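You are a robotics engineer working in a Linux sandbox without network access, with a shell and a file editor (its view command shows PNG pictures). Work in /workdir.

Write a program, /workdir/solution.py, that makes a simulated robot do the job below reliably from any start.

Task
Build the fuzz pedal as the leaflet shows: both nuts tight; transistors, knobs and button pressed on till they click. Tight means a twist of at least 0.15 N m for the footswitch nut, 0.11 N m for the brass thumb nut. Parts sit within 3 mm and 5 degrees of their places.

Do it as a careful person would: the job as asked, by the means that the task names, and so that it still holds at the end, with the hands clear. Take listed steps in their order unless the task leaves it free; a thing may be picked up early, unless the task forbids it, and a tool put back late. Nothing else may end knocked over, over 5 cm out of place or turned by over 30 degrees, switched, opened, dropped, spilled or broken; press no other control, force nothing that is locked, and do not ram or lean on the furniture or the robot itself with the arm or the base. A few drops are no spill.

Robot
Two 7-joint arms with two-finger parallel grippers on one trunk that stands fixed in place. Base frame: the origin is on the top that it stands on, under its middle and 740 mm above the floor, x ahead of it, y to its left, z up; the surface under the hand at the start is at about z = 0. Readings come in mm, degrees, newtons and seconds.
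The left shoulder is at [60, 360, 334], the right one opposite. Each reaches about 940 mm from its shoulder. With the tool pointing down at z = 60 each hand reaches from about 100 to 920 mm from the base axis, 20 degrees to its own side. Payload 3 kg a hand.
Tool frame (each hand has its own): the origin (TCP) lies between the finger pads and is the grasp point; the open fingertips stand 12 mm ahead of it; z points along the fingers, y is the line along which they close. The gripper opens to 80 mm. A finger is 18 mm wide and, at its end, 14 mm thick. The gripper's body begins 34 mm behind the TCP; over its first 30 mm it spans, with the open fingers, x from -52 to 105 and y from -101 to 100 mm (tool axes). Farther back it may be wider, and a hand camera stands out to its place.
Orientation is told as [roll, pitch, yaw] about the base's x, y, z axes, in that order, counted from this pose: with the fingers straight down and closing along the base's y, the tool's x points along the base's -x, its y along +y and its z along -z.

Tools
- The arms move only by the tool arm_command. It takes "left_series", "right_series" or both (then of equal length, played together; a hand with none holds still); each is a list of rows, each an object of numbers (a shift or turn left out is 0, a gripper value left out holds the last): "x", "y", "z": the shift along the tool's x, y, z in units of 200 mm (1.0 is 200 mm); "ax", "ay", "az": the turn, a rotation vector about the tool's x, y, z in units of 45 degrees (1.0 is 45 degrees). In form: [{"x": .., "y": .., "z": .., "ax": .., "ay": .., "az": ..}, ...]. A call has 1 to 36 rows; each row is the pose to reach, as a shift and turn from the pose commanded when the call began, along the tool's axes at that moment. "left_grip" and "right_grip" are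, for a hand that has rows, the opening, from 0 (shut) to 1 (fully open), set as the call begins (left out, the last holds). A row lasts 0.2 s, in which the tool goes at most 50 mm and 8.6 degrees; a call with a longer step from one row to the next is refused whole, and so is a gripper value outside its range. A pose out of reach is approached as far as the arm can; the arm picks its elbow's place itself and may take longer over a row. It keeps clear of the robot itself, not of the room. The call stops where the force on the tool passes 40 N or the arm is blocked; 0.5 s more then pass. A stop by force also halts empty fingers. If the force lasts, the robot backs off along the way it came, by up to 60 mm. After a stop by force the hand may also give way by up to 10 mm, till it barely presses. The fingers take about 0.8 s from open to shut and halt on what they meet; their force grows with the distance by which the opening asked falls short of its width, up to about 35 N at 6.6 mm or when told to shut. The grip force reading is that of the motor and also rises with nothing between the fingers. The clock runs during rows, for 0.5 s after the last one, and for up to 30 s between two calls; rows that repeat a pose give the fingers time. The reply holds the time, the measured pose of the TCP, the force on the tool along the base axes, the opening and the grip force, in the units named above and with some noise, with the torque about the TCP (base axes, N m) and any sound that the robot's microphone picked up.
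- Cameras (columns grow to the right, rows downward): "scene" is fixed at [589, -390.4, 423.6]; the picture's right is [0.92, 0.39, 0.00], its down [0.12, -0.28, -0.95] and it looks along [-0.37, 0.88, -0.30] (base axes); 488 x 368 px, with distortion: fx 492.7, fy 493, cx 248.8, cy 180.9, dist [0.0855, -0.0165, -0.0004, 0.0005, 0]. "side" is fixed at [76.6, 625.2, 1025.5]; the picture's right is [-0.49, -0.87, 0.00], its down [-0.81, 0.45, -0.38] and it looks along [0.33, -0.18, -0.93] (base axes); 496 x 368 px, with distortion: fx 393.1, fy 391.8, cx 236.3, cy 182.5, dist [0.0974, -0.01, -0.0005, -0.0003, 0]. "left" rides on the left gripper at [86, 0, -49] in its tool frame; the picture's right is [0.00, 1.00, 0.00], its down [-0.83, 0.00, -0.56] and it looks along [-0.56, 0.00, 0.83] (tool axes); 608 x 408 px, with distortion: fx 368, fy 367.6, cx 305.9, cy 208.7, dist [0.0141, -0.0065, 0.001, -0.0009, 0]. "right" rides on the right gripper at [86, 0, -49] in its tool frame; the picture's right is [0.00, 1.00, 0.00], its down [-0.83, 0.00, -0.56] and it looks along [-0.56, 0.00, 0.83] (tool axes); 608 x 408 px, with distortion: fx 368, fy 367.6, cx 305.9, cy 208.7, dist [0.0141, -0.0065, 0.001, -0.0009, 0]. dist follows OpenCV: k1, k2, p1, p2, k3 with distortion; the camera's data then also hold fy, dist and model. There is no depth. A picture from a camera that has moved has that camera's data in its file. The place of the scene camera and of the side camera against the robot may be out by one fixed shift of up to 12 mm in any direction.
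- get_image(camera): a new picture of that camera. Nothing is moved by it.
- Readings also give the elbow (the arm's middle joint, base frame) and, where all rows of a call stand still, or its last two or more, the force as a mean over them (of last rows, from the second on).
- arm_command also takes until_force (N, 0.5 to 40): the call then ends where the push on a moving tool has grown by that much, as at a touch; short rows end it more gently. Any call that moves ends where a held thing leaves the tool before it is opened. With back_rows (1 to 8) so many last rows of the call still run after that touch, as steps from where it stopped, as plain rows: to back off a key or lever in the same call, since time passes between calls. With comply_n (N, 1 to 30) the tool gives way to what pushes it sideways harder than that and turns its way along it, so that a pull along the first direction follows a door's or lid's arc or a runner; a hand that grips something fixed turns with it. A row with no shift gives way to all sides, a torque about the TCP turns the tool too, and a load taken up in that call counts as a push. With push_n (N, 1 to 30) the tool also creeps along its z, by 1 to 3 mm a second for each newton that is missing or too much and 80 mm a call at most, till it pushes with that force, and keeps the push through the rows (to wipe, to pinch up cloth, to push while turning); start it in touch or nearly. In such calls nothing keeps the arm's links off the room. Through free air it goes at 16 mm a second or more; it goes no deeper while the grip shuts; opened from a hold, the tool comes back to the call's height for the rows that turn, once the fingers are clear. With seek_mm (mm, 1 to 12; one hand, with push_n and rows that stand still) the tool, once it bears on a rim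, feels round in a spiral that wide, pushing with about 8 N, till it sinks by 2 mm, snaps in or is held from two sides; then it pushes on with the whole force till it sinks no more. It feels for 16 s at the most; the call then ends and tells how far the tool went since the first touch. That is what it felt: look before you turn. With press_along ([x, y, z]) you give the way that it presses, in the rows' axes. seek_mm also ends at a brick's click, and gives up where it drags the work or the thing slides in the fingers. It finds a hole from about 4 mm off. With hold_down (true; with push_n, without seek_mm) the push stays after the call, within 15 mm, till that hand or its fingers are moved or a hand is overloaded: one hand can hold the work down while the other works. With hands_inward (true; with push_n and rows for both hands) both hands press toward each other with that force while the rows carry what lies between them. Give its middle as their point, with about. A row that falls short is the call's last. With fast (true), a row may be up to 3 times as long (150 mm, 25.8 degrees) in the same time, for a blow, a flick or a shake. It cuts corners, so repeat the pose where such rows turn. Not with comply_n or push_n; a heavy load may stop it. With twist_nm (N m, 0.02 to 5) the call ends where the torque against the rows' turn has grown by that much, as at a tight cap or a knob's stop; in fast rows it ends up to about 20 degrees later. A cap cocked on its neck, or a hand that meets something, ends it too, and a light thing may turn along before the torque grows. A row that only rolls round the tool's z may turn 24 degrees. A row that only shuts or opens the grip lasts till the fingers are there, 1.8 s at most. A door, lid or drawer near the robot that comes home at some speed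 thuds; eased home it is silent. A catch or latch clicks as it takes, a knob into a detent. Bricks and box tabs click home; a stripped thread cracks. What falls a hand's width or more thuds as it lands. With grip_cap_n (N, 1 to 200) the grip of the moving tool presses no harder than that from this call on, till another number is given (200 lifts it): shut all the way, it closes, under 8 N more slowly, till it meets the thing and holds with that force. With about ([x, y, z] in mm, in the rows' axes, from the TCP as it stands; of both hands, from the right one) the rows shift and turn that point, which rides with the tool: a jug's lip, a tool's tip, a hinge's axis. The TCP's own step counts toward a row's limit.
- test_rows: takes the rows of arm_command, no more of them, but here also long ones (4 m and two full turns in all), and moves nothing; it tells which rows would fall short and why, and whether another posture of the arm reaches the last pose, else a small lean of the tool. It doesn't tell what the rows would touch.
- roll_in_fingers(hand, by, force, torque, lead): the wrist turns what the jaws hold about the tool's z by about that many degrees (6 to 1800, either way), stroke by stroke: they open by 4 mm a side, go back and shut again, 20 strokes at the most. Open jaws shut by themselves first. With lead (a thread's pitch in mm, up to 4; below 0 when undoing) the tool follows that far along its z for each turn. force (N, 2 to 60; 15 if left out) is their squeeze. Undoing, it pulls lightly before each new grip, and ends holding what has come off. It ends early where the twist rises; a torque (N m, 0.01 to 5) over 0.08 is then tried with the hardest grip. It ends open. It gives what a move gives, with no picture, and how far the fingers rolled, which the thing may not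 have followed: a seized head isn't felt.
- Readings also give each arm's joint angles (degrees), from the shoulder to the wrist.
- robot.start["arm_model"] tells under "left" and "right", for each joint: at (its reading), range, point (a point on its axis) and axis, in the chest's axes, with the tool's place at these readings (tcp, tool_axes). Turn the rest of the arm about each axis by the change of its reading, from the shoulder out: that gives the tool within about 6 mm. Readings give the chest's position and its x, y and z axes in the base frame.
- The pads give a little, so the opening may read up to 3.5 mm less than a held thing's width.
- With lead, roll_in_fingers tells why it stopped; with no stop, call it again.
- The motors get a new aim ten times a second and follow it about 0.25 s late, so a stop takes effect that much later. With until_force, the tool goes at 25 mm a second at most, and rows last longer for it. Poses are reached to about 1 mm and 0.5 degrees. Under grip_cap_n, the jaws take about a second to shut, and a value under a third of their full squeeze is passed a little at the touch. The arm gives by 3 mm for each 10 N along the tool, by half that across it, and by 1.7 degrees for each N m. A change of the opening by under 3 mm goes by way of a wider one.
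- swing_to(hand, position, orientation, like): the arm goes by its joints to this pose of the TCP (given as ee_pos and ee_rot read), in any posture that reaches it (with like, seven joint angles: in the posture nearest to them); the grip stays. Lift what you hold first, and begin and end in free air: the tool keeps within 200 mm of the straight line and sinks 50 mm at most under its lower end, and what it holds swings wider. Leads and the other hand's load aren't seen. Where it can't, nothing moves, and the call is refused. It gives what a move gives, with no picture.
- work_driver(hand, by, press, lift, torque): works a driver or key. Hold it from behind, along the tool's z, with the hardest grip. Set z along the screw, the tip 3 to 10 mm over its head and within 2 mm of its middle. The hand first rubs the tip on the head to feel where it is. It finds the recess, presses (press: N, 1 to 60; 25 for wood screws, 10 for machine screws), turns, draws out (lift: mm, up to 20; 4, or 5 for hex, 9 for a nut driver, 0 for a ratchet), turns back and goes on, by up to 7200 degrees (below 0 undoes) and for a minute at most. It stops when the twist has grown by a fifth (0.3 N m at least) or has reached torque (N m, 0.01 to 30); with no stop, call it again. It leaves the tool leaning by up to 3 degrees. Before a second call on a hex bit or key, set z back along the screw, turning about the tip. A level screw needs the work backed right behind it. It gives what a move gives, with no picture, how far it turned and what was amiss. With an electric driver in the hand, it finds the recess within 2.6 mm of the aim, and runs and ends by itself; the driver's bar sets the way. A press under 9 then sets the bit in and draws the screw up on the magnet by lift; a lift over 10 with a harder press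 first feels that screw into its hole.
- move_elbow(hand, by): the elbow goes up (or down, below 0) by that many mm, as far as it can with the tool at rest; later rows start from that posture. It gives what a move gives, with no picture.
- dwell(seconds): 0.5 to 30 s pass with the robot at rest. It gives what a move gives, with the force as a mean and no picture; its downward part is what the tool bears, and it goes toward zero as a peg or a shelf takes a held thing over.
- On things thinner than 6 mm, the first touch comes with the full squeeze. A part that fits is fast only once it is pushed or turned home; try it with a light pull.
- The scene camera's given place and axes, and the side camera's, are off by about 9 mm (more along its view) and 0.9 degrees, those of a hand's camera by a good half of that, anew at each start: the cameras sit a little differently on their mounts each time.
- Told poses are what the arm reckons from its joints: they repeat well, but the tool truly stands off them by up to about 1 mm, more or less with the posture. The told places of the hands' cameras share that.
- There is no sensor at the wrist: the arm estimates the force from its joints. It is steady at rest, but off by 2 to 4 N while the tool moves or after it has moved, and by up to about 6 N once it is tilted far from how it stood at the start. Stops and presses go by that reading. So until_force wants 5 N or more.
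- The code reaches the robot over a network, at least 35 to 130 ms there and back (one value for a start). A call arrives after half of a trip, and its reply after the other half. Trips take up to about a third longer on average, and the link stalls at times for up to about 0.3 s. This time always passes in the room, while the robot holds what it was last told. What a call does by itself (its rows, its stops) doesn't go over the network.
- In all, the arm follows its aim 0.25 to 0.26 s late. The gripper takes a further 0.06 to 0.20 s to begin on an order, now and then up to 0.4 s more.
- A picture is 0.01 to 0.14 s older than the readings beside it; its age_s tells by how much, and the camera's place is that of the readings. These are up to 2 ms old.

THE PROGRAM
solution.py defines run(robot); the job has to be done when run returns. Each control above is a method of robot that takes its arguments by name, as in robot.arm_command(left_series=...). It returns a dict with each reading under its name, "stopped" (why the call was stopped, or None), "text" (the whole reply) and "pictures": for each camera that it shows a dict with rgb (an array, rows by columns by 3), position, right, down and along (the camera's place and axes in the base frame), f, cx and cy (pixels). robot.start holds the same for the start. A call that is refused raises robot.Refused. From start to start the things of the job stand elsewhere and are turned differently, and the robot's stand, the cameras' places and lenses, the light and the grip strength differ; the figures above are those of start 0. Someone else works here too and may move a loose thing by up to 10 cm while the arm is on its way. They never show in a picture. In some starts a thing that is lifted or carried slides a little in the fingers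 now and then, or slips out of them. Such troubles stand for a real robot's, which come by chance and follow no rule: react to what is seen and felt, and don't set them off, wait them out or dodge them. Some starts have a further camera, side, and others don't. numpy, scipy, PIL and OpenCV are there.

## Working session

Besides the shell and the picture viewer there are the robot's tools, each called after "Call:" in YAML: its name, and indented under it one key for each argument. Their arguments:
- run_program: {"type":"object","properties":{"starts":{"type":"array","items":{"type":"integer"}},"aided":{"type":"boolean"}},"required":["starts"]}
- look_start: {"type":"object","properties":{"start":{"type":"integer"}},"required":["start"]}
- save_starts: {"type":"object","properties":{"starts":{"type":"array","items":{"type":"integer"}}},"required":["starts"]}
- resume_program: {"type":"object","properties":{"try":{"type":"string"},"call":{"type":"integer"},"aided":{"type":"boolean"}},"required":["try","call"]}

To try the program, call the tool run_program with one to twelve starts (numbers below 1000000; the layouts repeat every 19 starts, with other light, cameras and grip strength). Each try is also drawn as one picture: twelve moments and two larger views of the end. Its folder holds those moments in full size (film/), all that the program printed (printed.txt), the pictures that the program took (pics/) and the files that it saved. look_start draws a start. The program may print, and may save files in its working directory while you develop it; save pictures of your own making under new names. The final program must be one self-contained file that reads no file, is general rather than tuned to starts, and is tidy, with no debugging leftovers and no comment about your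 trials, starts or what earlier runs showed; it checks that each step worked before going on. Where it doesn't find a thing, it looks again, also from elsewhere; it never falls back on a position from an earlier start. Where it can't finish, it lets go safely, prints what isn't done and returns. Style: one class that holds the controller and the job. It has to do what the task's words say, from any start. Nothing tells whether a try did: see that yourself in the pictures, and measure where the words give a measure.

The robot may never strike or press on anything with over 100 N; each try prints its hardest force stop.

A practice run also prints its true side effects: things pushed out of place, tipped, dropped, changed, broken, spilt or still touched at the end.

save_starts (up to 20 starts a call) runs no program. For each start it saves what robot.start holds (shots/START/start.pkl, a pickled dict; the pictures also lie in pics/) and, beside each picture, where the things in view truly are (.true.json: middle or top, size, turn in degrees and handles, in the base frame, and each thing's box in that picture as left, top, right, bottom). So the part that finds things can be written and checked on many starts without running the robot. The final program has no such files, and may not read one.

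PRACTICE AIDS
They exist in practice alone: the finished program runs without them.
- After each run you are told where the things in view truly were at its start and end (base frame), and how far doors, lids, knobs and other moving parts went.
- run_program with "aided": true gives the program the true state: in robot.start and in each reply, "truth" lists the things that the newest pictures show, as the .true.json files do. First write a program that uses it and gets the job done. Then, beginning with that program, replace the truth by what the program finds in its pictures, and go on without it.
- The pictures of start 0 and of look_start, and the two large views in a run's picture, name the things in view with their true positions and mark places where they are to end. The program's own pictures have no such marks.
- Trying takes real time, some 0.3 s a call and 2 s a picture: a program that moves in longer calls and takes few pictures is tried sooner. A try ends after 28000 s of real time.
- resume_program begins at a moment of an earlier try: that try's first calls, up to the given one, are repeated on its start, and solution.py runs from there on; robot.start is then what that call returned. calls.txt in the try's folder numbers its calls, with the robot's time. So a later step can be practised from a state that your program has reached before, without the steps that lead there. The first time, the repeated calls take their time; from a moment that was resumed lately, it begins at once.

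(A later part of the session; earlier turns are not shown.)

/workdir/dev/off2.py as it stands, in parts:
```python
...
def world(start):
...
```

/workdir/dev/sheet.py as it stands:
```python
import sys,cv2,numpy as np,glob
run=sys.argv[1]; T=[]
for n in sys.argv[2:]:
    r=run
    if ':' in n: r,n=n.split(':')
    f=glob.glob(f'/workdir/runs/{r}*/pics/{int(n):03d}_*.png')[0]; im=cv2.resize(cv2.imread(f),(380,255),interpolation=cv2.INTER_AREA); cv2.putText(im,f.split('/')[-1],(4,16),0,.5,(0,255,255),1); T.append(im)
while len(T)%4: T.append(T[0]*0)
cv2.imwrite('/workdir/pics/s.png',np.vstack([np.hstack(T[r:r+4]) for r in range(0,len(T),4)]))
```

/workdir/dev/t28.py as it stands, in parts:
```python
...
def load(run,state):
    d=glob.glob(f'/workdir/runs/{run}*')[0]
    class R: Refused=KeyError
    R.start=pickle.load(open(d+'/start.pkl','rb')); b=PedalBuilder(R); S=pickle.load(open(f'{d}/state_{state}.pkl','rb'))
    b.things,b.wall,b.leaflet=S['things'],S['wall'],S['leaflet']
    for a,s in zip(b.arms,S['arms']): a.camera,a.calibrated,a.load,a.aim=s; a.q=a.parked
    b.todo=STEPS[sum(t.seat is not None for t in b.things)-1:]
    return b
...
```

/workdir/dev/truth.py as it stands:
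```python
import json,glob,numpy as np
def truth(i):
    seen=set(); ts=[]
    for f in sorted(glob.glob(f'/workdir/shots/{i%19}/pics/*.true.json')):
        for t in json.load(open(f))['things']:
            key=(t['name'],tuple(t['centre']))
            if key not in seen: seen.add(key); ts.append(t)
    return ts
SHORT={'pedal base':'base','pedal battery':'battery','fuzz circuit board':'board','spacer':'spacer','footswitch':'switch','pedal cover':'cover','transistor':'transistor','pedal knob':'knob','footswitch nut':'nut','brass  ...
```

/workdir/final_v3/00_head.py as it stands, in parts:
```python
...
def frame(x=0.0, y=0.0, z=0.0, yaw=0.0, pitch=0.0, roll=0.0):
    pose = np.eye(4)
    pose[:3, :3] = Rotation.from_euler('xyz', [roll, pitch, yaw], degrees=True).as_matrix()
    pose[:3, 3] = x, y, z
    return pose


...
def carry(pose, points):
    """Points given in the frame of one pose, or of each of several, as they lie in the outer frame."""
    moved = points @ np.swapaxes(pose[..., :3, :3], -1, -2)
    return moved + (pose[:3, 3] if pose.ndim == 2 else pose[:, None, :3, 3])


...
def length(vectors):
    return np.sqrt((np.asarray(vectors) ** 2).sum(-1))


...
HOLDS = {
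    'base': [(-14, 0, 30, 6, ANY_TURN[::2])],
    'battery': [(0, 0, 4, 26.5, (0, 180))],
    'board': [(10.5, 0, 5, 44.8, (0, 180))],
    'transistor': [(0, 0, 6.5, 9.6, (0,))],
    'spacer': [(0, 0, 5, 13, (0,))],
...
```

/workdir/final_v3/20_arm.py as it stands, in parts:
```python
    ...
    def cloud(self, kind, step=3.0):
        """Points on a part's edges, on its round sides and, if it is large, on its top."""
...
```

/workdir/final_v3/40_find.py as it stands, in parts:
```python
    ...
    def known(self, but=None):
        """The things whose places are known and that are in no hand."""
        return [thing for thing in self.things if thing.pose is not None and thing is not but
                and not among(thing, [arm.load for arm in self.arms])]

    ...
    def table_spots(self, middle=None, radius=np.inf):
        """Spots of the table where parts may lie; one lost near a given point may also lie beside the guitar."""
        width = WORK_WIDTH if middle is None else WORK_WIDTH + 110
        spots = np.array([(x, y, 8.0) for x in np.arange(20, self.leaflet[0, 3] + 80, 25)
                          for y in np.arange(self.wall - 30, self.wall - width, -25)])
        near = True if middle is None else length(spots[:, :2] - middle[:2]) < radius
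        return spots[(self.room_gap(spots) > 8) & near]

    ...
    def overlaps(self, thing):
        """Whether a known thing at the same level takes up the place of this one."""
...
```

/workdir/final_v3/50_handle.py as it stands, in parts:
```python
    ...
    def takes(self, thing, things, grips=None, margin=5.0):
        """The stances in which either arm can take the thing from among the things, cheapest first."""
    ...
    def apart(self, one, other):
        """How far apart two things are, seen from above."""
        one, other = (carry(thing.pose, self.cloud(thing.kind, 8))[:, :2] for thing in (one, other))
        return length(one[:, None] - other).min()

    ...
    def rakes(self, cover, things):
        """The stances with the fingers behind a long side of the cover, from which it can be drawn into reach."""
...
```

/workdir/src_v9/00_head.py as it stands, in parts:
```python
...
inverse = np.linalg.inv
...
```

View /workdir/pics/s2.png

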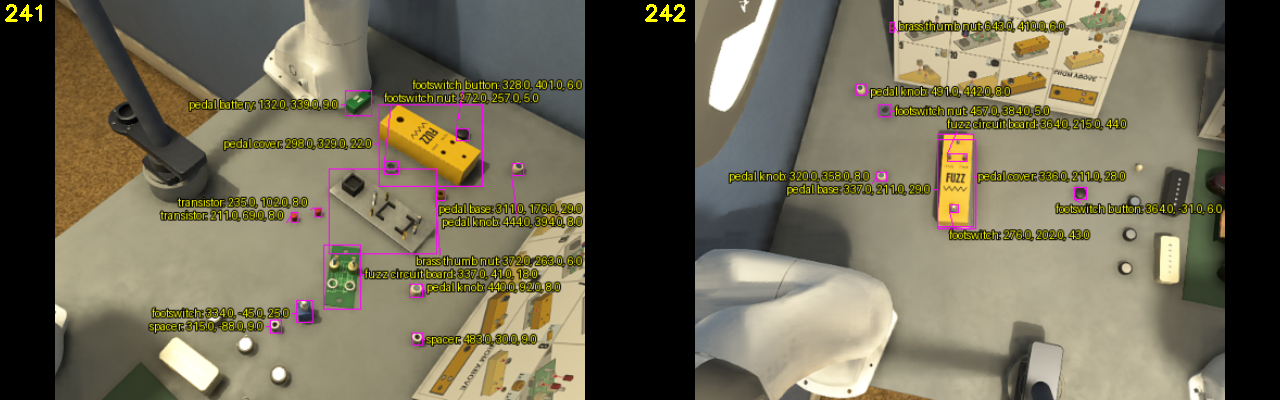

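View /workdir/pics/s.png

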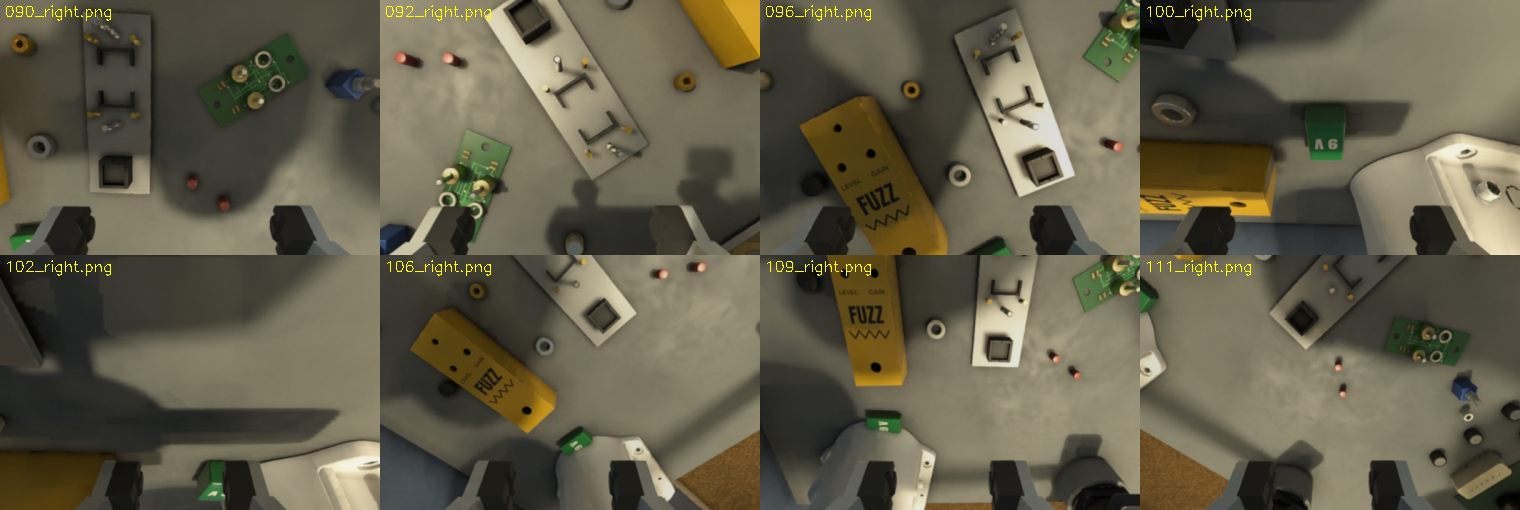

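```bash
cd /workdir && cat > dev/t71.py <<'EOF'
exec(open('/workdir/dev/off2.py').read())
out=[]
for s in map(int,sys.argv[2:]):
    b=world(s); rnd=np.random.default_rng(s); b.whim=3
    for a in b.arms: a.q=a.parked
    for t in [t for t in b.things if t.kind in HOLDS]:
        p0=t.pose; n=0
        for _ in range(60):
            if n>=6: break
            d,a=rnd.uniform(50,100),rnd.uniform(0,2*np.pi); t.pose=frame(d*np.cos(a),d*np.sin(a))@p0@frame(yaw=rnd.uniform(-15,15))
            P=carry(t.pose,b.cloud(t.kind,8))
            if P[:,1].max()>b.wall-16 or P[:,0].min()<-20 or t.pose[1,3]<b.wall-730: continue
            u,v,_=carry(inverse(b.leaflet),P).T
            if ((u>-4)&(v<214)&(v>-214)).any(): continue
            if min(b.apart(t,o) for o in b.known(t))<6 or b.overlaps(t): continue
            foot=min(length(P[:,:2]-a.shoulder[:2]).min() for a in b.arms); mast=length(P[:,:2]).min()
            if foot<55 or mast<50: continue
            n+=1
            x,y=t.pose[:2,3]
            easy=200<x<480 and b.wall-650<y<b.wall-130 and length(t.pose[:2,3]-(60,360))>260
            ok=easy or bool(b.takes(t,[])) or (t.kind=='cover' and bool(b.rakes(t,[])))
            seen=length(b.table_spots(t.pose[:3,3],40)).size>0 and length(b.table_spots(t.pose[:3,3],40)[:,:2]-(x,y)).min()<19
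            out.append((s,t.kind,t.pose,ok,seen,b.wall,b.leaflet))
        t.pose=p0
pickle.dump(out,open(sys.argv[1],'wb'))
EOF
export OMP_NUM_THREADS=1 OPENBLAS_NUM_THREADS=1; time (timeout 400 python3 dev/t71.py /tmp/m0.pkl 0 2 4 6 8 10 12 14 16 18 & timeout 400 python3 dev/t71.py /tmp/m1.pkl 1 3 5 7 9 11 13 15 17; wait)
cat > dev/t72.py <<'EOF'
import pickle,numpy as np
O=pickle.load(open('/tmp/m0.pkl','rb'))+pickle.load(open('/tmp/m1.pkl','rb'))
print(len(O),'unreach',sum(not o[3] for o in O),'unseen',sum(not o[4] for o in O))
for s,k,p,ok,seen,w,l in O:
    if not ok or not seen:
        x,y=p[:2,3]; u,v,_,_=np.linalg.inv(l)@p[:,3]
        print(s,k,round(x),round(y),'ok' if ok else 'NO','' if seen else 'unseen','foot',round(np.hypot(x-64,y-354)),'wall',round(w-y),'mast',round(np.hypot(x,y)),'leaf',round(u),round(v))
EOF
python3 dev/t72.py
```

```text
1596 unreach 42 unseen 14
0 footswitch 134 360 NO  foot 71 wall 488 mast 384 leaf -382 -201
2 knob 48 471 NO  foot 118 wall 177 mast 474 leaf -477 201
2 knob 77 453 NO  foot 100 wall 195 mast 460 leaf -448 183
4 spacer 139 367 NO  foot 76 wall 181 mast 392 leaf -381 271
6 transistor 583 -92 NO unseen foot 684 wall 640 mast 590 leaf 54 -240
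6 footswitch nut 97 290 NO unseen foot 72 wall 258 mast 306 leaf -405 175
6 footswitch nut 84 275 NO  foot 82 wall 273 mast 287 leaf -419 161
8 knob 118 298 NO  foot 78 wall 250 mast 321 leaf -396 118
10 knob 568 439 NO  foot 511 wall 109 mast 718 leaf 41 256
12 button 120 290 NO  foot 85 wall 258 mast 314 leaf -397 98
14 footswitch 558 -81 NO unseen foot 658 wall 629 mast 564 leaf 34 -251
14 footswitch 523 -87 ok unseen foot 636 wall 635 mast 530 leaf -1 -257
14 knob 143 374 NO  foot 82 wall 174 mast 401 leaf -381 204
14 knob 150 497 NO  foot 167 wall 51 mast 519 leaf -374 327
14 knob 143 380 NO  foot 83 wall 168 mast 406 leaf -380 210
14 thumb nut 591 504 NO  foot 548 wall 44 mast 776 leaf 67 334
14 thumb nut 606 491 NO  foot 559 wall 57 mast 780 leaf 82 321
14 thumb nut 562 516 NO  foot 523 wall 32 mast 763 leaf 38 346
16 cover 268 477 NO  foot 238 wall 71 mast 547 leaf -248 425
1 knob 151 333 NO  foot 89 wall 215 mast 365 leaf -375 192
1 knob 115 301 NO  foot 74 wall 247 mast 322 leaf -410 160
1 knob 126 313 NO unseen foot 74 wall 235 mast 337 leaf -400 172
3 footswitch 575 -50 NO unseen foot 652 wall 598 mast 577 leaf 61 -270
3 footswitch 561 -64 NO unseen foot 649 wall 612 mast 565 leaf 47 -283
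3 footswitch 561 -54 NO unseen foot 643 wall 602 mast 563 leaf 47 -273
3 button 111 290 NO  foot 80 wall 258 mast 310 leaf -391 86
3 button 134 306 NO  foot 84 wall 242 mast 334 leaf -368 102
5 footswitch nut 106 413 NO  foot 73 wall 135 mast 427 leaf -418 243
7 knob 123 325 NO unseen foot 66 wall 223 mast 348 leaf -391 158
7 footswitch nut 37 284 NO unseen foot 75 wall 264 mast 286 leaf -477 118
7 footswitch nut 84 281 NO  foot 75 wall 267 mast 294 leaf -431 115
7 footswitch nut 3 181 ok unseen foot 183 wall 367 mast 181 leaf -513 16
11 spacer 131 334 NO  foot 70 wall 214 mast 359 leaf -384 164
11 transistor -9 84 ok unseen foot 280 wall 464 mast 84 leaf -524 -86
13 battery 131 347 NO  foot 67 wall 201 mast 370 leaf -393 177
13 battery 82 280 NO  foot 76 wall 268 mast 292 leaf -441 110
13 spacer 522 -59 ok unseen foot 617 wall 607 mast 526 leaf -1 -229
15 knob 140 438 NO  foot 113 wall 110 mast 459 leaf -360 281
15 knob 137 410 NO  foot 92 wall 138 mast 432 leaf -365 253
15 knob 148 460 NO  foot 135 wall 88 mast 483 leaf -352 303
17 board 67 541 NO  foot 187 wall 107 mast 545 leaf -406 271
17 board 60 587 NO  foot 233 wall 61 mast 590 leaf -414 317
17 board 58 577 NO  foot 223 wall 71 mast 580 leaf -415 307
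17 transistor 139 391 NO  foot 84 wall 257 mast 415 leaf -334 121
17 transistor 102 302 NO unseen foot 64 wall 346 mast 319 leaf -371 32
17 footswitch nut 83 469 NO  foot 117 wall 179 mast 476 leaf -391 199
real	2m1.203s
user	3m45.:00s
sys	0m5.222s
```

```bash
cd /workdir && ls -d runs/0[4-8]*_start* | wc -l; cat runs/0[4-8]*_start*/printed.txt | grep -io "the [a-z ]* slipped out" | sort | uniq -c | sort -rn; grep -il "battery slipped" runs/*/printed.txt; ls runs/081_start242/pics/*.png | xargs -n1 basename | cut -d_ -f1 | sort -n | tr '\n' ' ' | cut -c600-1500; awk '{print $1,$4}' runs/081_start242/calls.txt | awk '{if($2!=p){printf "%s:%s ",$1,substr($2,1,3)};p=$2}' | wc -c; sed -n 370,1100p runs/081_start242/calls.txt | grep arm_command | cut -d' ' -f1 | tr '\n' ' '
```

```text
136
      7 the cover slipped out
      3 the knob slipped out
      2 the transistor slipped out
      2 the thumb nut slipped out
      2 the footswitch nut slipped out
      2 the board slipped out
      2 the battery slipped out
      1 the footswitch slipped out
      1 the base slipped out
runs/074_start218/printed.txt
runs/074_start219/printed.txt
 465 467 469 471 473 478 481 485 487 489 492 494 498 500 502 504 507 511 515 517 519 524 526 528 530 533 535 537 539 541 543 546 551 553 555 557 559 561 564 566 570 572 574 576 579 581 583 585 587 589 591 593 595 597 600 604 606 608 612 614 618 623 625 629 631 633 635 637 639 641 643 645 647 649 652 654 656 658 660 662 664 666 668 670 672 674 677 679 681 683 685 687 689 691 693 697 700 702 705 707 709 711 714 716 718 720 724 726 728 733 735 738 740 742 744 746 748 750 752 754 756 758 760 762 764 766 769 771 773 775 777 779 781 783 785 787 789 795 797 799 802 804 806 809 811 813 815 817 819 821 823 825 827 829 831 833 835 840 842 844 846 848 851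 853 855 857 859 861 863 865 867 869 871 873 878 881 884 886 888 891 893 895 897 899 901 903 905 907 910 912 914 916 918 921 923 925 927 929 931 933 935 937 939 942 944 946 948 950 952 954 956 968 970 972 974 979 983 985 987 989 991 995 998 1002 100
7215
735 737 738 739 740 960 962 963 964 965 966 1016 1018 1019 1032 1034 1035 1046 1048 1049 
```

```bash
cd /workdir && python3 - <<'EOF'
import glob,json,re
L=sorted(glob.glob('runs/081_start242/pics/*.json'),key=lambda f:int(f.split('/')[-1].split('_')[0]))
import numpy as np
for f in L:
    n=int(f.split('/')[-1].split('_')[0])
    if n<400 or 'scene' in f or 'side' in f: continue
    p=json.load(open(f))
    if p['position'][2]<215:
        e,a=np.array(p['position']),np.array(p['along']); print(n,f[-10:-5],e.round(),(e-a*e[2]/a[2]).round()[:2],end=' | ')
EOF
```

```text
428 _left [385. 165. 138.] [410.  75.] | 439 right [429. 166. 163.] [469. 177.] | 570 right [477.  90. 135.] [432. 170.] | 623 right [167. 135. 130.] [489. 176.] | 625 right [240. 142. 182.] [355. 189.] | 705 right [304.  24. 129.] [256. 345.] | 756 _left [302.  67. 211.] [431. 129.] | 758 _left [479. 255. 203.] [366. 177.] | 762 _left [301. 276. 212.] [432. 215.] | 764 _left [364. 121. 206.] [352. 260.] | 769 _left [376. 220. 164.] [365. 259.] | 777 _left [421. 253. 168.] [463. 258.] | 789 _left [375. 164. 180.] [341. 158.] | 929 _left [391. 267. 130.] [315. -50.] | 985 right [299.  87. 160.] [271.  59.] | 995 _left [411. 200. 167.] [446. 225.] | 998 _left [425. 269. 184.] [431. 235.] | 1002 _left [427. 332.  84.] [447. 121.] | 1007 right [248. 200. 192.] [367. 255.] | 1009 right [347. 157. 214.] [355. 171.] | 1011 right [250. 149. 193.] [368.  94.] | 1015 right [375. 309. 183.] [363. 185.] | 1017 right [378. 132. 187.] [314. 242.] | 1021 right [384.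 158. 208.] [397. 149.] | 1023 right [428. 181. 156.] [323. 167.] | 1025 right [368. 172. 115.] [291. 162.] | 1032 right [403. 265. 135.] [494. 248.] | 1082 _left [377. 212. 178.] [374. 231.] | 1099 _left [357. 204. 181.] [322. 201.] | 1113 _left [333. 227. 178.] [315. 224.] | 1125 right [402. 187. 184.] [278. 172.] | 1127 right [238. 223. 130.] [562. 234.] | 1135 right [381. 192. 184.] [263. 236.] | 1137 right [387. 199. 182.] [264. 211.] | 1146 _left [279. 107. 211.] [408. 169.] | 1148 _left [456. 295. 203.] [343. 217.] | 1152 _left [278. 316. 212.] [408. 256.] | 1154 _left [341. 161. 206.] [330. 301.] | 1158 _left [361. 330. 131.] [296.  10.] | 
```

```bash
cd /workdir && python3 dev/sheet.py 081_start242 428 439 570 777 789 995 998 1002 1025 1032 1099 1137
```

```text
(no output)
```

View /workdir/pics/s.png

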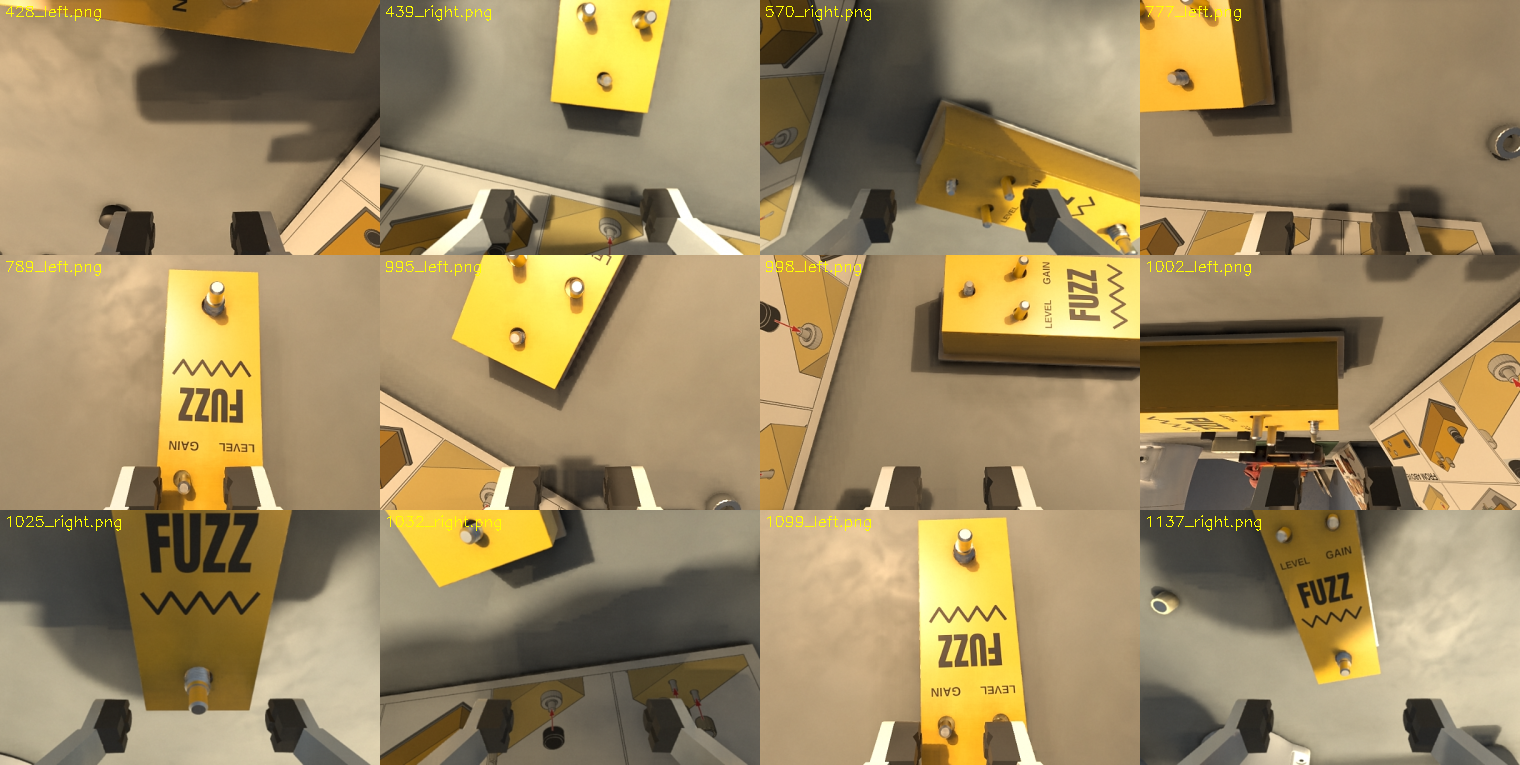

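```bash
cd /workdir && ls runs/081_start237 runs/081_start237/film; grep -v "^[0-9]* [0-9.]* s \(swing_to\|get_image\|arm_command\)$" runs/081_start237/calls.txt | head; for s in 238 245 239; do echo == $s; awk '{if($4!=p){if(n>8 && p=="arm_command") printf "%s-%s(t=%s) ",s,$1-1,t; s=$1; t=$2; n=0}; n++; p=$4}' runs/081_start$s/calls.txt; echo; done
```

```text
runs/081_start237:
calls.txt
film
film.png
pics
printed.txt
solution.py

runs/081_start237/film:
00_0s.png
01_38s.png
02_102s.png
03_180s.png
04_254s.png
05_352s.png
06_487s.png
07_673s.png
08_924s.png
09_1083s.png
10_1266s.png
11_1435s.png
== 238
104-136(t=220.1) 156-168(t=290.0) 330-372(t=510.9) 624-670(t=980.7) 
== 245
139-168(t=259.2) 433-475(t=658.1) 594-639(t=934.1) 
== 239
273-305(t=421.8) 406-448(t=613.4) 539-579(t=845.8) 
```

```bash
cd /workdir; ls final; wc final/*.py; cat final/40_find.py
```

```text
00_head.py
20_arm.py
30_see.py
40_find.py
50_handle.py
60_job.py
   318   2603  16094 final/00_head.py
   430   2940  23964 final/20_arm.py
   311   2299  18359 final/30_see.py
   471   3557  28197 final/40_find.py
   420   2839  24484 final/50_handle.py
   314   1718  15212 final/60_job.py
  2264  15956 126310 total
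    # ---------------------------------------------------------------- what is known

    def known(self, but=None):
        """The things whose places are known and that are in no hand."""
        return [thing for thing in self.things if thing.pose is not None and thing is not but
                and not among(thing, [arm.load for arm in self.arms])]

    def loose(self):
        return [thing for thing in self.known() if thing.kind in HOLDS and thing.seat is None]

    def built(self):
        return [thing for thing in self.known() if thing.seat is not None]

    def strangers(self):
        return [thing for thing in self.things if thing.kind not in HOLDS]

    def host(self, step):
        return next(thing for thing in self.things if thing.kind == step.host)

    def missing(self):
        """The parts to look for: the lost loose ones, and the topmost large one of a lost pedal."""
        lost = [thing for thing in self.things if thing.pose is None and thing.kind in HOLDS]
        built = [thing for kind in LARGE for thing in lost if thing.kind == kind and thing.seat is not None]
        return built[:1] + [thing for thing in lost if thing.seat is None]

    def put(self, thing, pose):
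        """Note a thing's place, and that of all that is built together with it."""
        thing.pose = pose
        if thing.seat is not None:
            for other in self.things:
                if other.seat is not None:
                    other.pose = pose @ inverse(thing.seat) @ other.seat

    def lose(self, thing, near=None):
        """Forget where a thing is, with all that is built together with it."""
        near = thing.pose[:3, 3] if near is None else near
        for other in self.things:
            if other is thing or (other.seat is not None and thing.seat is not None):
                other.pose, other.near, other.misfits, other.views = None, near, 0, []

    # ---------------------------------------------------------------- finding the room

    def step_between(self, views, one, other, measure, full):
        """For each row of points, how much of it shows a step in a measure of colour from one side to the other."""
        total = 0
        for view in views:
            (first, seen), (second, seen_too) = self.colours(view, one), self.colours(view, other)
            total += (np.clip((measure(second) - measure(first)) / full, -1, 1) * seen * seen_too).mean(-1)
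        return total

    def find_wall(self, views):
        """Find the line where the grey table ends before the blue wall."""
        def blueness(rgb):
            return (rgb[..., 2] - rgb[..., 0]) / (rgb.sum(-1) + 30)

        ends = np.arange(480.0, 1100, 1.5)
        edge = np.stack(np.broadcast_arrays(np.arange(150.0, 620, 10), ends[:, None], 0), -1)
        steps = sum(self.step_between(views, edge - (0, gap, 0), edge + (0, gap, 0), blueness, 0.08)
                    for gap in (2.5, 8, 30))
        self.wall = ends[steps.argmax()] + WALL_GAP

    def find_leaflet(self, views):
        """Find the bright leaflet that leans on the table: first anywhere ahead, then finely."""
        def brightness(rgb):
            return np.log(rgb.sum(-1) + 20)

        def border(inset):
            slope, half = np.array([np.sin(LEAFLET_LEAN), 0, np.cos(LEAFLET_LEAN)]), LEAFLET_HALF_WIDTH - inset
            return np.array([slope * inset + (0, across, 0) for across in np.linspace(-200, 200, 30)]
                            + [slope * up + (0, side * half, 0) for side in BOTH for up in np.linspace(10, 280, 15)])

        best = (530, self.wall - 420, 0)
        for spans, pitches, inset in (((120, 200, 6), (8, 8, 3), 7), ((12, 16, 3), (2, 2, 1), 3)):
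            axes = [np.arange(middle - span, middle + span + 0.1, pitch)
                    for middle, span, pitch in zip(best, spans, pitches)]
            places = np.stack(np.meshgrid(*axes), -1).reshape(-1, 3)
            poses = np.array([frame(yaw=yaw) for yaw in axes[2]])[np.searchsorted(axes[2], places[:, 2])]
            poses[:, :2, 3] = places[:, :2]
            steps = self.step_between(views, carry(poses, border(-inset)), carry(poses, border(inset)), brightness, 0.3)
            best = places[steps.argmax()]
        self.leaflet = frame(best[0] - 3, best[1], 0, best[2])

    def look_round(self):
        """Raise the hands over all that stands on the table, then take pictures of the wall and the leaflet."""
        left, views = self.arms[0], []
        for arm in self.arms:
            self.move(arm, frame(z=max(0, 400 - arm.pose[2, 3])) @ arm.aim)
            if arm.pose[0, 3] > 560:
                self.move(arm, frame(560 - arm.pose[0, 3]) @ arm.aim)
        self.wall = max(self.wall, left.pose[1, 3] + 115)
        for yaw in (0, 90):
            poses = [frame(x, y, z, yaw + turn) @ DOWN for x in (330, 380) for y in (250, 300) for z in (400, 440)
                     for turn in (-10, 0, 10)]
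            if self.go(left, poses) is not None:
                views.append(self.look(left))
        if not views:
            raise RuntimeError('the hand could not look round')
        return views

    # ---------------------------------------------------------------- finding the parts

    def table_spots(self, middle=None, radius=np.inf):
        """Spots of the table where parts may lie; one lost near a given point may also lie beside the guitar."""
        width = WORK_WIDTH if middle is None else WORK_WIDTH + 110
        spots = np.array([(x, y, 8.0) for x in np.arange(20, self.leaflet[0, 3] + 80, 25)
                          for y in np.arange(self.wall - 30, self.wall - width, -25)])
        near = True if middle is None else length(spots[:, :2] - middle[:2]) < radius
        return spots[(self.room_gap(spots) > 8) & near]

    @staticmethod
    def aimed(arm, target, spot, yaw, lean):
        """The tool pose, so turned and leant, from which the target lies at a spot of the camera's frame."""
        pose = frame(yaw=yaw) @ DOWN @ frame(pitch=lean)
        return frame(*(target - carry(pose @ arm.camera, np.array(spot, float)))) @ pose

    def outlooks(self, arm, spots, turn):
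        """Postures from which to look at the spots, each with the spots that it shows and from which side."""
        cells, view = np.unique(np.round(spots[:, :2] / 120), axis=0) * 120, self.blank(arm)
        poses = [self.aimed(arm, np.r_[cell, 0], (0, -45, 310), yaw + turn, lean)
                 for cell in cells for yaw in range(0, 360, 45) for lean in (8, 26)]
        for cost, number, posture in self.options(arm, poses, margin=25):
            view.tool = poses[number]
            eye = self.camera(view)[:3, 3]
            seen = self.framed(view, self.project(view, spots) * (1, 1.2), 22) & (length(spots - eye) < 1.5 * eye[2])
            seen[seen] = self.open_to(eye, spots[seen])
            sides = (eye - spots) / length(eye - spots)[:, None]
            yield SimpleNamespace(arm=arm, posture=posture, cost=cost, seen=seen, sides=sides)

    def survey(self, spots, turn=0):
        """Take pictures till nearly all of the spots have been seen from two sides."""
        def gain(choice):
            known = np.zeros(len(spots))
            for old in taken:
                known += old.seen * np.clip(length(old.sides - choice.sides) / 0.5, 0.2, 0.55)
            worth = (choice.seen * np.where(known == 0, 2, known < 0.6)).sum()
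            effort = 4 + 0.5 * choice.cost + length(choice.posture - choice.arm.q) + 2 * self.idle(choice.arm)
            return worth / effort if worth > 7 else 0

        choices, taken, views = [choice for arm in self.arms for choice in self.outlooks(arm, spots, turn)], [], []
        while len(views) < 16 and any(gains := [gain(choice) for choice in choices]):
            best = choices.pop(int(np.argmax(gains)))
            if self.travel(best.arm, best.posture):
                taken.append(best)
                views.append(self.look(best.arm))
        return views

    def ways_to_rest(self, thing, spots):
        """How a thing may rest near the spots: on which points, in which attitude, and what colours it then shows.

        Once lost, the cover may rest on any face, and a small part may lie on its side or on top of a large one.
        """
        kind, level = thing.kind, np.eye(4)
        table, paint = spots * (1, 1, 0), PAINT[kind]
        if thing.seat is not None and any(other.seat is not None for other in self.things if other is not self.base):
            ways = [(table + (0, 0, thing.seat[2, 3]), level, paint)]
        else:
            ways = [(table, level, paint + PAINT_ALONE[kind])]
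        if thing.near is not None and kind == 'cover' and thing.seat is None:
            for rest in (resting(kind, up) for up in (0, -1, -2)):
                long, wide, top = self.extent(kind, rest)
                ways.append((table, rest, [('yellow', rim(0, 0, 8, top)),
                                           ('yellow', box(0, 0, long - 8, wide - 7, top, top)),
                                           ('plain', box(0, 0, long + 48, wide + 48, top - 20, top - 20))]))
        if thing.near is not None and kind not in LARGE:
            tops = [self.top_of(other) for other in self.known()
                    if other.kind in LARGE and length(other.pose[:3, 3] - spots).min() < 60]
            ways += [(points, level, paint) for points in tops]
            if kind in BLIND_HOLES:
                ways.append((table, resting(kind, -1), paint + PAINT_ALONE[kind][:1]))
            if kind != 'battery':
                rest, colour = resting(kind, 0), paint[0][0]
                long, wide, middle = -2 * rest[0, 3], 2 * rest[2, 3], rest[2, 3]
                paint = [(colour, rim(0, 0, 3, middle)), (colour, box(0, 0, long - 4, wide - 5, middle, middle))]
                ways += [(table, rest, paint + [('not ' + colour, box(0, 0, long + 14, wide + 14, middle, middle))])]
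                ways += [(points, rest, paint) for points in tops]
        return [SimpleNamespace(kind=kind, points=points, rest=rest, paint=paint) for points, rest, paint in ways]

    @staticmethod
    def top_of(thing):
        _, _, _, a, b, _, top = SHAPES[thing.kind][0]
        points = [(x, y, top) for x in np.arange(12 - a, a, 20) for y in np.arange(12 - b, b, 20)]
        return carry(thing.pose, np.array(points))

    def painted(self, view, way, poses, least=0.0):
        """How well the picture has the colours of a thing that rests in some way at each of the poses."""
        scores, grounds = np.ones(len(poses)), poses @ inverse(way.rest)
        for colour, patch in way.paint:
            points, live = self.edges([patch], max(patch[3] / 4, 4))[:, :3], scores > least
            scores[live] *= 0.1 + 0.9 * self.tinted(view, colour, carry(grounds[live], points)).mean(-1)
        return scores

    def proposals(self, view, way):
        """The poses at which the picture looks most like a thing that rests in some way, with their scores."""
        colour, (_, x, y, radius, _, z, _) = way.paint[0]
        angular, spots = way.kind in SYMMETRY, way.points + (0, 0, 8)
        turns = range(0, 360 // len(SYMMETRY[way.kind]), 6) if angular else (0,)
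        turns = turns if attitude(way.rest) else range(0, 180, 15)
        steps = np.arange(-12, 12.1, 4 if angular else 2)
        shown = self.in_sight(view, spots) & self.open_to(self.camera(view)[:3, 3], spots)
        points = (way.points[shown, None] + [(u, v, 0) for u in steps for v in steps]).reshape(-1, 3)
        for u, v in ((radius, 0), (0, radius)):
            sure = self.tinted(view, colour, points[:, None] + [(u, v, z), (-u, -v, z)])
            points = points[sure.max(1, initial=0) > 0.55]
        points = points[::len(points) * len(turns) // 30000 + 1]
        poses = np.tile([frame(yaw=turn) @ frame(-x, -y) @ way.rest for turn in turns], (len(points), 1, 1))
        poses[:, :3, 3] += np.repeat(points, len(turns), 0)
        scores, found = self.painted(view, way, poses, 0.2), []
        while len(found) < (3 if angular else 6) and scores.max(initial=0) > 0.2:
            best = poses[scores.argmax()]
            found.append((scores.max(), best))
            scores[length(poses[:, :3, 3] - best[:3, 3]) < 16] = 0
        return found

    def judge(self, way, pose, views):
        """Fit a thing near the pose in each view that shows it; gives it with a score (0 to 1) for its likeness."""
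        thing, results, label = SimpleNamespace(kind=way.kind, pose=pose, score=0.0), [], 0.0
        middle = carry(pose, np.array([[0, 0, 8.0]]))
        for view in views:
            along, eye = self.camera(view)[:3, 2:].T
            if not (self.framed(view, self.project(view, middle), 14) & self.in_sight(view, middle + (0, 0, 4))
                    & self.open_to(eye, middle))[0]:
                continue
            thing.pose, rough = pose, not view.arm.calibrated
            self.search(view, thing, 6 + 12 * rough, depths=DEPTH_ERRORS if rough and thing.kind in LARGE else (0,))
            spread = self.sliding(thing, 3, 8 * rough, 3)
            share, count = self.fit([thing], [view], spread, reaches=(3 + 3 * rough, 2, 1.5))
            paint = self.painted(view, way, thing.pose[None])[0]
            grounded = frame(*along * (pose[2, 3] - thing.pose[2, 3]) / along[2]) @ thing.pose
            results.append((share * np.sqrt(paint), (count + 1) / length(eye - middle[0]) ** 2, grounded))
            if thing.kind == 'battery':
                reds = self.colours(view, carry(thing.pose, np.array([LABEL, LABEL * (-1, -1, 1)])))[0][..., 0].sum(1)
                label += share * (reds[0] - reds[1]) / (reds.sum() + 1)
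        if results:
            scores, weights, poses = map(np.array, zip(*results))
            best, votes = poses[np.argmax(scores ** 3 * weights)], weights * scores + 1e-12
            thing.pose = best @ frame(yaw=180 * (label < 0))
            thing.score = np.average(scores, weights=votes) * len(scores) / (len(scores) + 0.3)
            if all(view.arm.calibrated for view in views):
                thing.score /= 1 + (np.average(length(poses[:, :2, 3] - best[:2, 3]), weights=votes) / 7) ** 2
        return thing

    def overlaps(self, thing):
        """Whether a known thing at the same level takes up the place of this one."""
        def ground(one):
            return one.pose @ inverse(resting(one.kind, attitude(one.pose)))

        for other in self.known(thing):
            level = 1 if thing.kind in LARGE or other.kind in LARGE else 5
            for one, two in ((thing, other), (other, thing)):
                form, _, _, a, b, _, _ = SHAPES[one.kind][0]
                x, y, z = np.abs((inverse(ground(one)) @ ground(two))[:3, 3])
                if z < level and (solid(x - a, y - b) if form == 'box' else np.hypot(x, y) - a) < 4:
                    return True
        return False

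    def sightings(self, thing, views, spots):
        """The things like this one that the views may show near the spots or, if it was lost, in the next seat."""
        found = []
        for way in self.ways_to_rest(thing, spots):
            proposals = sorted((each for view in views for each in self.proposals(view, way)), key=lambda p: -p[0])
            grounds, most = [], 10 if len(way.points) > 30 and attitude(way.rest) else 4
            for _, pose in proposals:
                ground, scale = pose @ inverse(way.rest), (1, 1, 1, 0, 0, 0.5 * abs(pose[2, 2]))
                if (len(grounds) < most and not self.overlaps(model(way.kind, pose))
                        and all(length(offset(ground, old) * scale) > 9 for old in grounds)):
                    grounds.append(ground)
            turns = (0,) if attitude(way.rest) else range(0, 360, 30)
            found += [self.judge(way, each @ frame(yaw=turn) @ way.rest, views) for each in grounds for turn in turns]
        step = self.todo[0]
        if thing.near is not None and thing.kind == step.kind and self.host(step).pose is not None:
            way = SimpleNamespace(kind=thing.kind, rest=np.eye(4), paint=PAINT[thing.kind])
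            seat = self.host(step).pose @ step.seat
            found += [self.judge(way, seat @ frame(z=rise), views) for rise in SEAT_RISES[step.way]]
        return found

    def orient_pedal(self, cover, views):
        """Turn a closed pedal end for end if all that is built into it fits the views better that way."""
        def agreement(pose):
            self.put(cover, pose)
            return sum(self.match(view, part, part.pose)[0] for view in views for part in self.built())

        self.put(cover, max((cover.pose, cover.pose @ frame(yaw=180)), key=agreement))

    def detect(self, things, views, spots):
        """Give a pose to those of the things that the views show near the spots, the large ones first."""
        for kinds in (LARGE, ('battery', 'footswitch'), PAINT.keys() - SYMMETRY.keys()):
            wanted = {thing.kind: thing for thing in things if thing.kind in kinds and thing.pose is None}
            sightings = [each for thing in wanted.values() for each in self.sightings(thing, views, spots)]
            for sighting in sorted(sightings, key=lambda each: -each.score):
                thing = next((thing for thing in things if thing.kind == sighting.kind and thing.pose is None), None)
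                if thing and sighting.score > 0.4 and not self.overlaps(sighting):
                    self.put(thing, sighting.pose)
                    if thing.kind == 'cover' and thing.seat is not None:
                        self.orient_pedal(thing, views)

    def find_all(self):
        """Look the whole table over, and calibrate the cameras on a large part."""
        far = self.look_round()
        self.find_wall(far)
        self.find_leaflet(far)
        spots = self.table_spots()
        close = self.survey(spots)
        self.detect([thing for thing in self.things if thing.kind in LARGE], close, spots)
        for arm in sorted(self.arms, key=self.idle):
            if any(view.arm is arm for view in close):
                self.calibrate(arm, close)
        self.find_wall(far + close)
        self.find_leaflet(far + close)
        for thing in self.things:
            thing.pose = None
        self.detect(self.things, close, spots)

    def forget_moved(self, views, spots):
        """Forget the places of guitar parts near the spots that a falling part has knocked away from there."""
        for thing in self.strangers():
            if thing.pose is not None and length(thing.pose[:3, 3] - spots).min() < 25:
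                pose, thing.pose = thing.pose, None
                if not 0 < self.judge(self.ways_to_rest(thing, spots)[0], pose, views).score < 0.12:
                    thing.pose = pose

    def find_missing(self):
        """Look for lost parts: round where they were, all over the table, and at last as if no part were known.

        A nut that is lost on its thread may have turned the pedal, which is then looked for as well.
        """
        kind = self.todo[0].kind
        if kind in TIGHT and self.base.pose is not None and any(thing.kind == kind for thing in self.missing()):
            self.lose(self.base)
        for radius, turn, afresh in ((135, 0, False), (np.inf, 15, False), (np.inf, 30, True)):
            if not self.missing():
                return
            for thing in self.things:
                if afresh and thing.kind in HOLDS and thing.pose is not None:
                    self.lose(thing)
            spots = np.unique(np.vstack([self.table_spots(thing.near, radius) for thing in self.missing()]), axis=0)
            views = self.survey(spots, turn)
            self.forget_moved(views, spots)
            self.detect(self.missing() + self.strangers(), views, spots)
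        if self.missing():
            raise RuntimeError(f'the {self.missing()[0].kind} is nowhere to be seen')

    # ---------------------------------------------------------------- measuring

    def calibration_poses(self, arm, thing, wanted):
        """Three tool poses for each of the wanted views of a thing."""
        middle = carry(thing.pose, np.array([0, 0, 25.0 if thing.kind in LARGE else 10.0]))
        return [self.aimed(arm, middle, spot, yaw + turn, lean) for yaw, lean, spot in wanted for turn in (-25, 0, 25)]

    def align(self, things, views):
        """Fit each thing in each view by itself, then shift the camera till the views agree; False if they do not."""
        arm, camera, known, guides = views[0].arm, views[0].arm.camera, [thing.pose for thing in things], {}
        for number, thing in enumerate(things):
            for view in (view for view in views if len(self.outline(view, thing)[0]) > 120):
                self.search(view, thing, 28, (-4, 0, 4), DEPTH_ERRORS)
                share, count = self.fit([thing], [view], (8, 8, 8, 0.7, 0.7, 3), reaches=(10, 6, 4, 2.5, 1.5))
                if share > 0.65 and count > 120:
                    guides[number, id(view)] = inverse(view.tool @ camera) @ thing.pose
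                thing.pose = known[number]
        tools = {id(view): view.tool for view in views}
        sides = [[tools[key][:3, 1] for each, key in guides if each == number] for number in range(len(things))]
        if not any(len(each) >= 4 and length(np.mean(each, 0)) < 0.85 for each in sides):
            return False
        self.fit(things, views, (20, 20, 0, 0, 0, 5), (8, 8, 8, 1, 1, 1), (160, 60, 20, 12), guides)
        errors = [length(offset(things[number].pose, tools[key] @ arm.camera @ guide)[:3])
                  for (number, key), guide in guides.items()]
        if np.median(errors) < 3:
            return True
        arm.camera = camera
        for thing, pose in zip(things, known):
            thing.pose = pose
        return False

    def calibrate(self, arm, earlier=()):
        """Find how the camera sits on the hand, from earlier views and from new ones all round a large part."""
        def merit(thing):
            options = self.options(arm, self.calibration_poses(arm, thing, CALIBRATION_VIEWS))
            return len({each[1] // 3 for each in options}) + 2 * (thing.kind == 'cover') + 2 * (thing.kind in LARGE)

        things = [thing for thing in self.known() if thing.kind in SYMMETRY]
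        views = [view for view in earlier if view.arm is arm]
        for target in sorted(things, key=merit, reverse=True)[:3]:
            wanted = list(CALIBRATION_VIEWS)
            while wanted and (number := self.go(arm, self.calibration_poses(arm, target, wanted))) is not None:
                wanted.pop(number // 3)
                views.append(self.look(arm))
            if views and self.align(things, views):
                arm.calibrated, arm.misses = True, 0
                return

    @staticmethod
    def guesses(thing):
        """The poses in which a thing may rest; one that was lost may be tipped or turned otherwise than it seemed."""
        kind, up = thing.kind, attitude(thing.pose)
        ways = [(0, up)]
        if thing.near is not None and thing.seat is None and not thing.misfits and len(thing.views) < 4:
            if kind == 'cover' and up:
                ways = [(0, up), (180, up)] if up == -2 else [(0, 1), (180, 1), (0, -1)]
            elif kind not in SYMMETRY:
                ways = [(0, end) for end in (BOTH if kind in BLIND_HOLES else [up or 1])]
                ways += [(turn, 0) for turn in range(-90, 90, 30)]
        ground = thing.pose @ inverse(resting(kind, up))
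        return [ground @ frame(yaw=turn) @ resting(kind, end) for turn, end in ways]

    def locate(self, thing, views, radius=0.0):
        """Measure a thing in close views, of which the last counts most; a setback if it is not within the radius."""
        if thing.seat is not None:
            thing.pose = frame(z=thing.seat[2, 3] - thing.pose[2, 3]) @ thing.pose
        arm, fits = views[-1].arm, []
        for pose, reach in [(thing.pose, 0.0)] + [(pose, radius) for pose in self.guesses(thing) if radius]:
            thing.pose = pose
            if reach:
                self.search(views[-1], thing, reach)
            share, count = self.fit([thing], views, self.sliding(thing, 3, 0.5, 3), reaches=(5, 3, 2, 1.5, 1.5))
            merit = (share - 0.3) * count * (0.3 + self.hue(views[-1], thing))
            fits.append((merit, share if count >= 20 else 0.0, thing.pose))
        _, share, thing.pose = max(fits, key=lambda each: each[0])
        if len(views) > 1 and len(self.outline(views[-1], thing)[0]) >= 40:
            share, _ = self.fit([thing], views[-1:], self.sliding(thing, 1.5, 0.1, 1), reaches=(6, 4, 2.5, 1.5, 1.5))
        if share < 0.38:
            arm.misses += 1
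            self.lose(thing)
            raise RuntimeError(f'the {thing.kind} is not where it was')
        if len(views) > 1:
            arm.misses = 0
        self.put(thing, thing.pose)

    def swivel(self, view, thing, axis):
        """Measure a thing again that may have turned about an upright axis; gives the share of its edges found."""
        turns = np.arange(-45, 46, 1.5)
        poses = [turned(thing.pose, axis, turn) for turn in turns]
        merits = [self.match(view, thing, pose, tolerance=1)[0] for pose in poses] - np.abs(turns) / 500
        thing.pose = poses[merits.argmax()]
        return self.fit([thing], [view], self.sliding(thing, 2, 0, 3), reaches=(5, 3, 2, 1.5, 1.5))[0]

    def vantage(self, arm, posture, thing):
        """Of the postures beside this one, the one from which the thing shows best, with no load hanging over it."""
        tool, view = self.links(arm, posture)[0, 7], self.blank(arm)
        shifts = np.array([(-back, aside, 0) for back in (0, 35, 70, 105, -60) for aside in (0, -55, 55, -110, 110)])
        poses = np.array([frame(*carry(frame(yaw=heading(tool)), shift)) @ tool for shift in shifts])
        postures, reached = self.follow(arm, np.tile(posture, (len(poses), 1)), poses)
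        usable = reached & (np.abs(postures - posture).max(1) < 0.6) & (self.arm_gap(arm, postures) > 15)
        merits = usable * (1 - length(shifts * (1, 1.5, 0) + (35, 0, 0)) / 400)
        outskirts = np.add(SHAPES[thing.kind][0][3:5], 12)
        for number in np.flatnonzero(merits):
            view.tool = poses[number]
            over = arm.load and (np.abs((inverse(thing.pose) @ view.tool)[:2, 3]) < outskirts).all()
            merits[number] *= len(self.outline(view, thing, step=3)[0]) * (0.6 if over else 1)
        return postures[merits.argmax()] if merits.any() else posture

    def check_grip(self, arm, view):
        """A setback if the held part has slid or turned in the fingers, so that it is put down and taken afresh."""
        thing, known = arm.load, view.tool @ arm.load.grip
        thing.pose, fits, may_swivel = known, [], thing.kind == 'board'
        before, _ = self.fit([thing], [view], (0.3, 0.3, 0.3, 0, 0, 0), reaches=(2, 1.5))
        slides = np.array([(x, 0, z) for x in np.arange(-3, 3.1, 0.5) for z in np.arange(-1, 10, 0.5)])
        shifts, pinch = slides @ view.tool[:3, :3].T, np.abs(thing.grip[1, :3])
        for turn in (0, -3, 3) if may_swivel else (0,):
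            for tilt in (0, -4, 4) if thing.kind in SYMMETRY else (0,):
                pose = view.tool @ frame(yaw=turn, pitch=tilt) @ thing.grip
                merits = self.match(view, thing, pose, shifts) - length(slides * (0.03, 0, 0.01))
                thing.pose = frame(*shifts[merits.argmax()]) @ pose
                share, count = self.fit([thing], [view], np.r_[0.6 - 0.4 * pinch, 3 * pinch + (0, 0, 2 * may_swivel)])
                fits.append((share - 0.01 * abs(tilt) if count > 20 else 0.0, thing.pose))
        share, thing.pose = max(fits, key=lambda each: each[0])
        points, pixels, normals = self.outline(view, thing)
        moved = length(carry(thing.pose, points) - carry(known, points)).max(initial=0)
        shown = np.abs(((pixels - self.project(view, carry(known, points))) * normals).sum(1)).max(initial=0)
        if share > max(before + 0.15, 0.4) and moved > 2.2 and shown > 5 and self.whim < 3:
            thing.slide = moved
            raise RuntimeError(f'the {thing.kind} has slid in the fingers')
```

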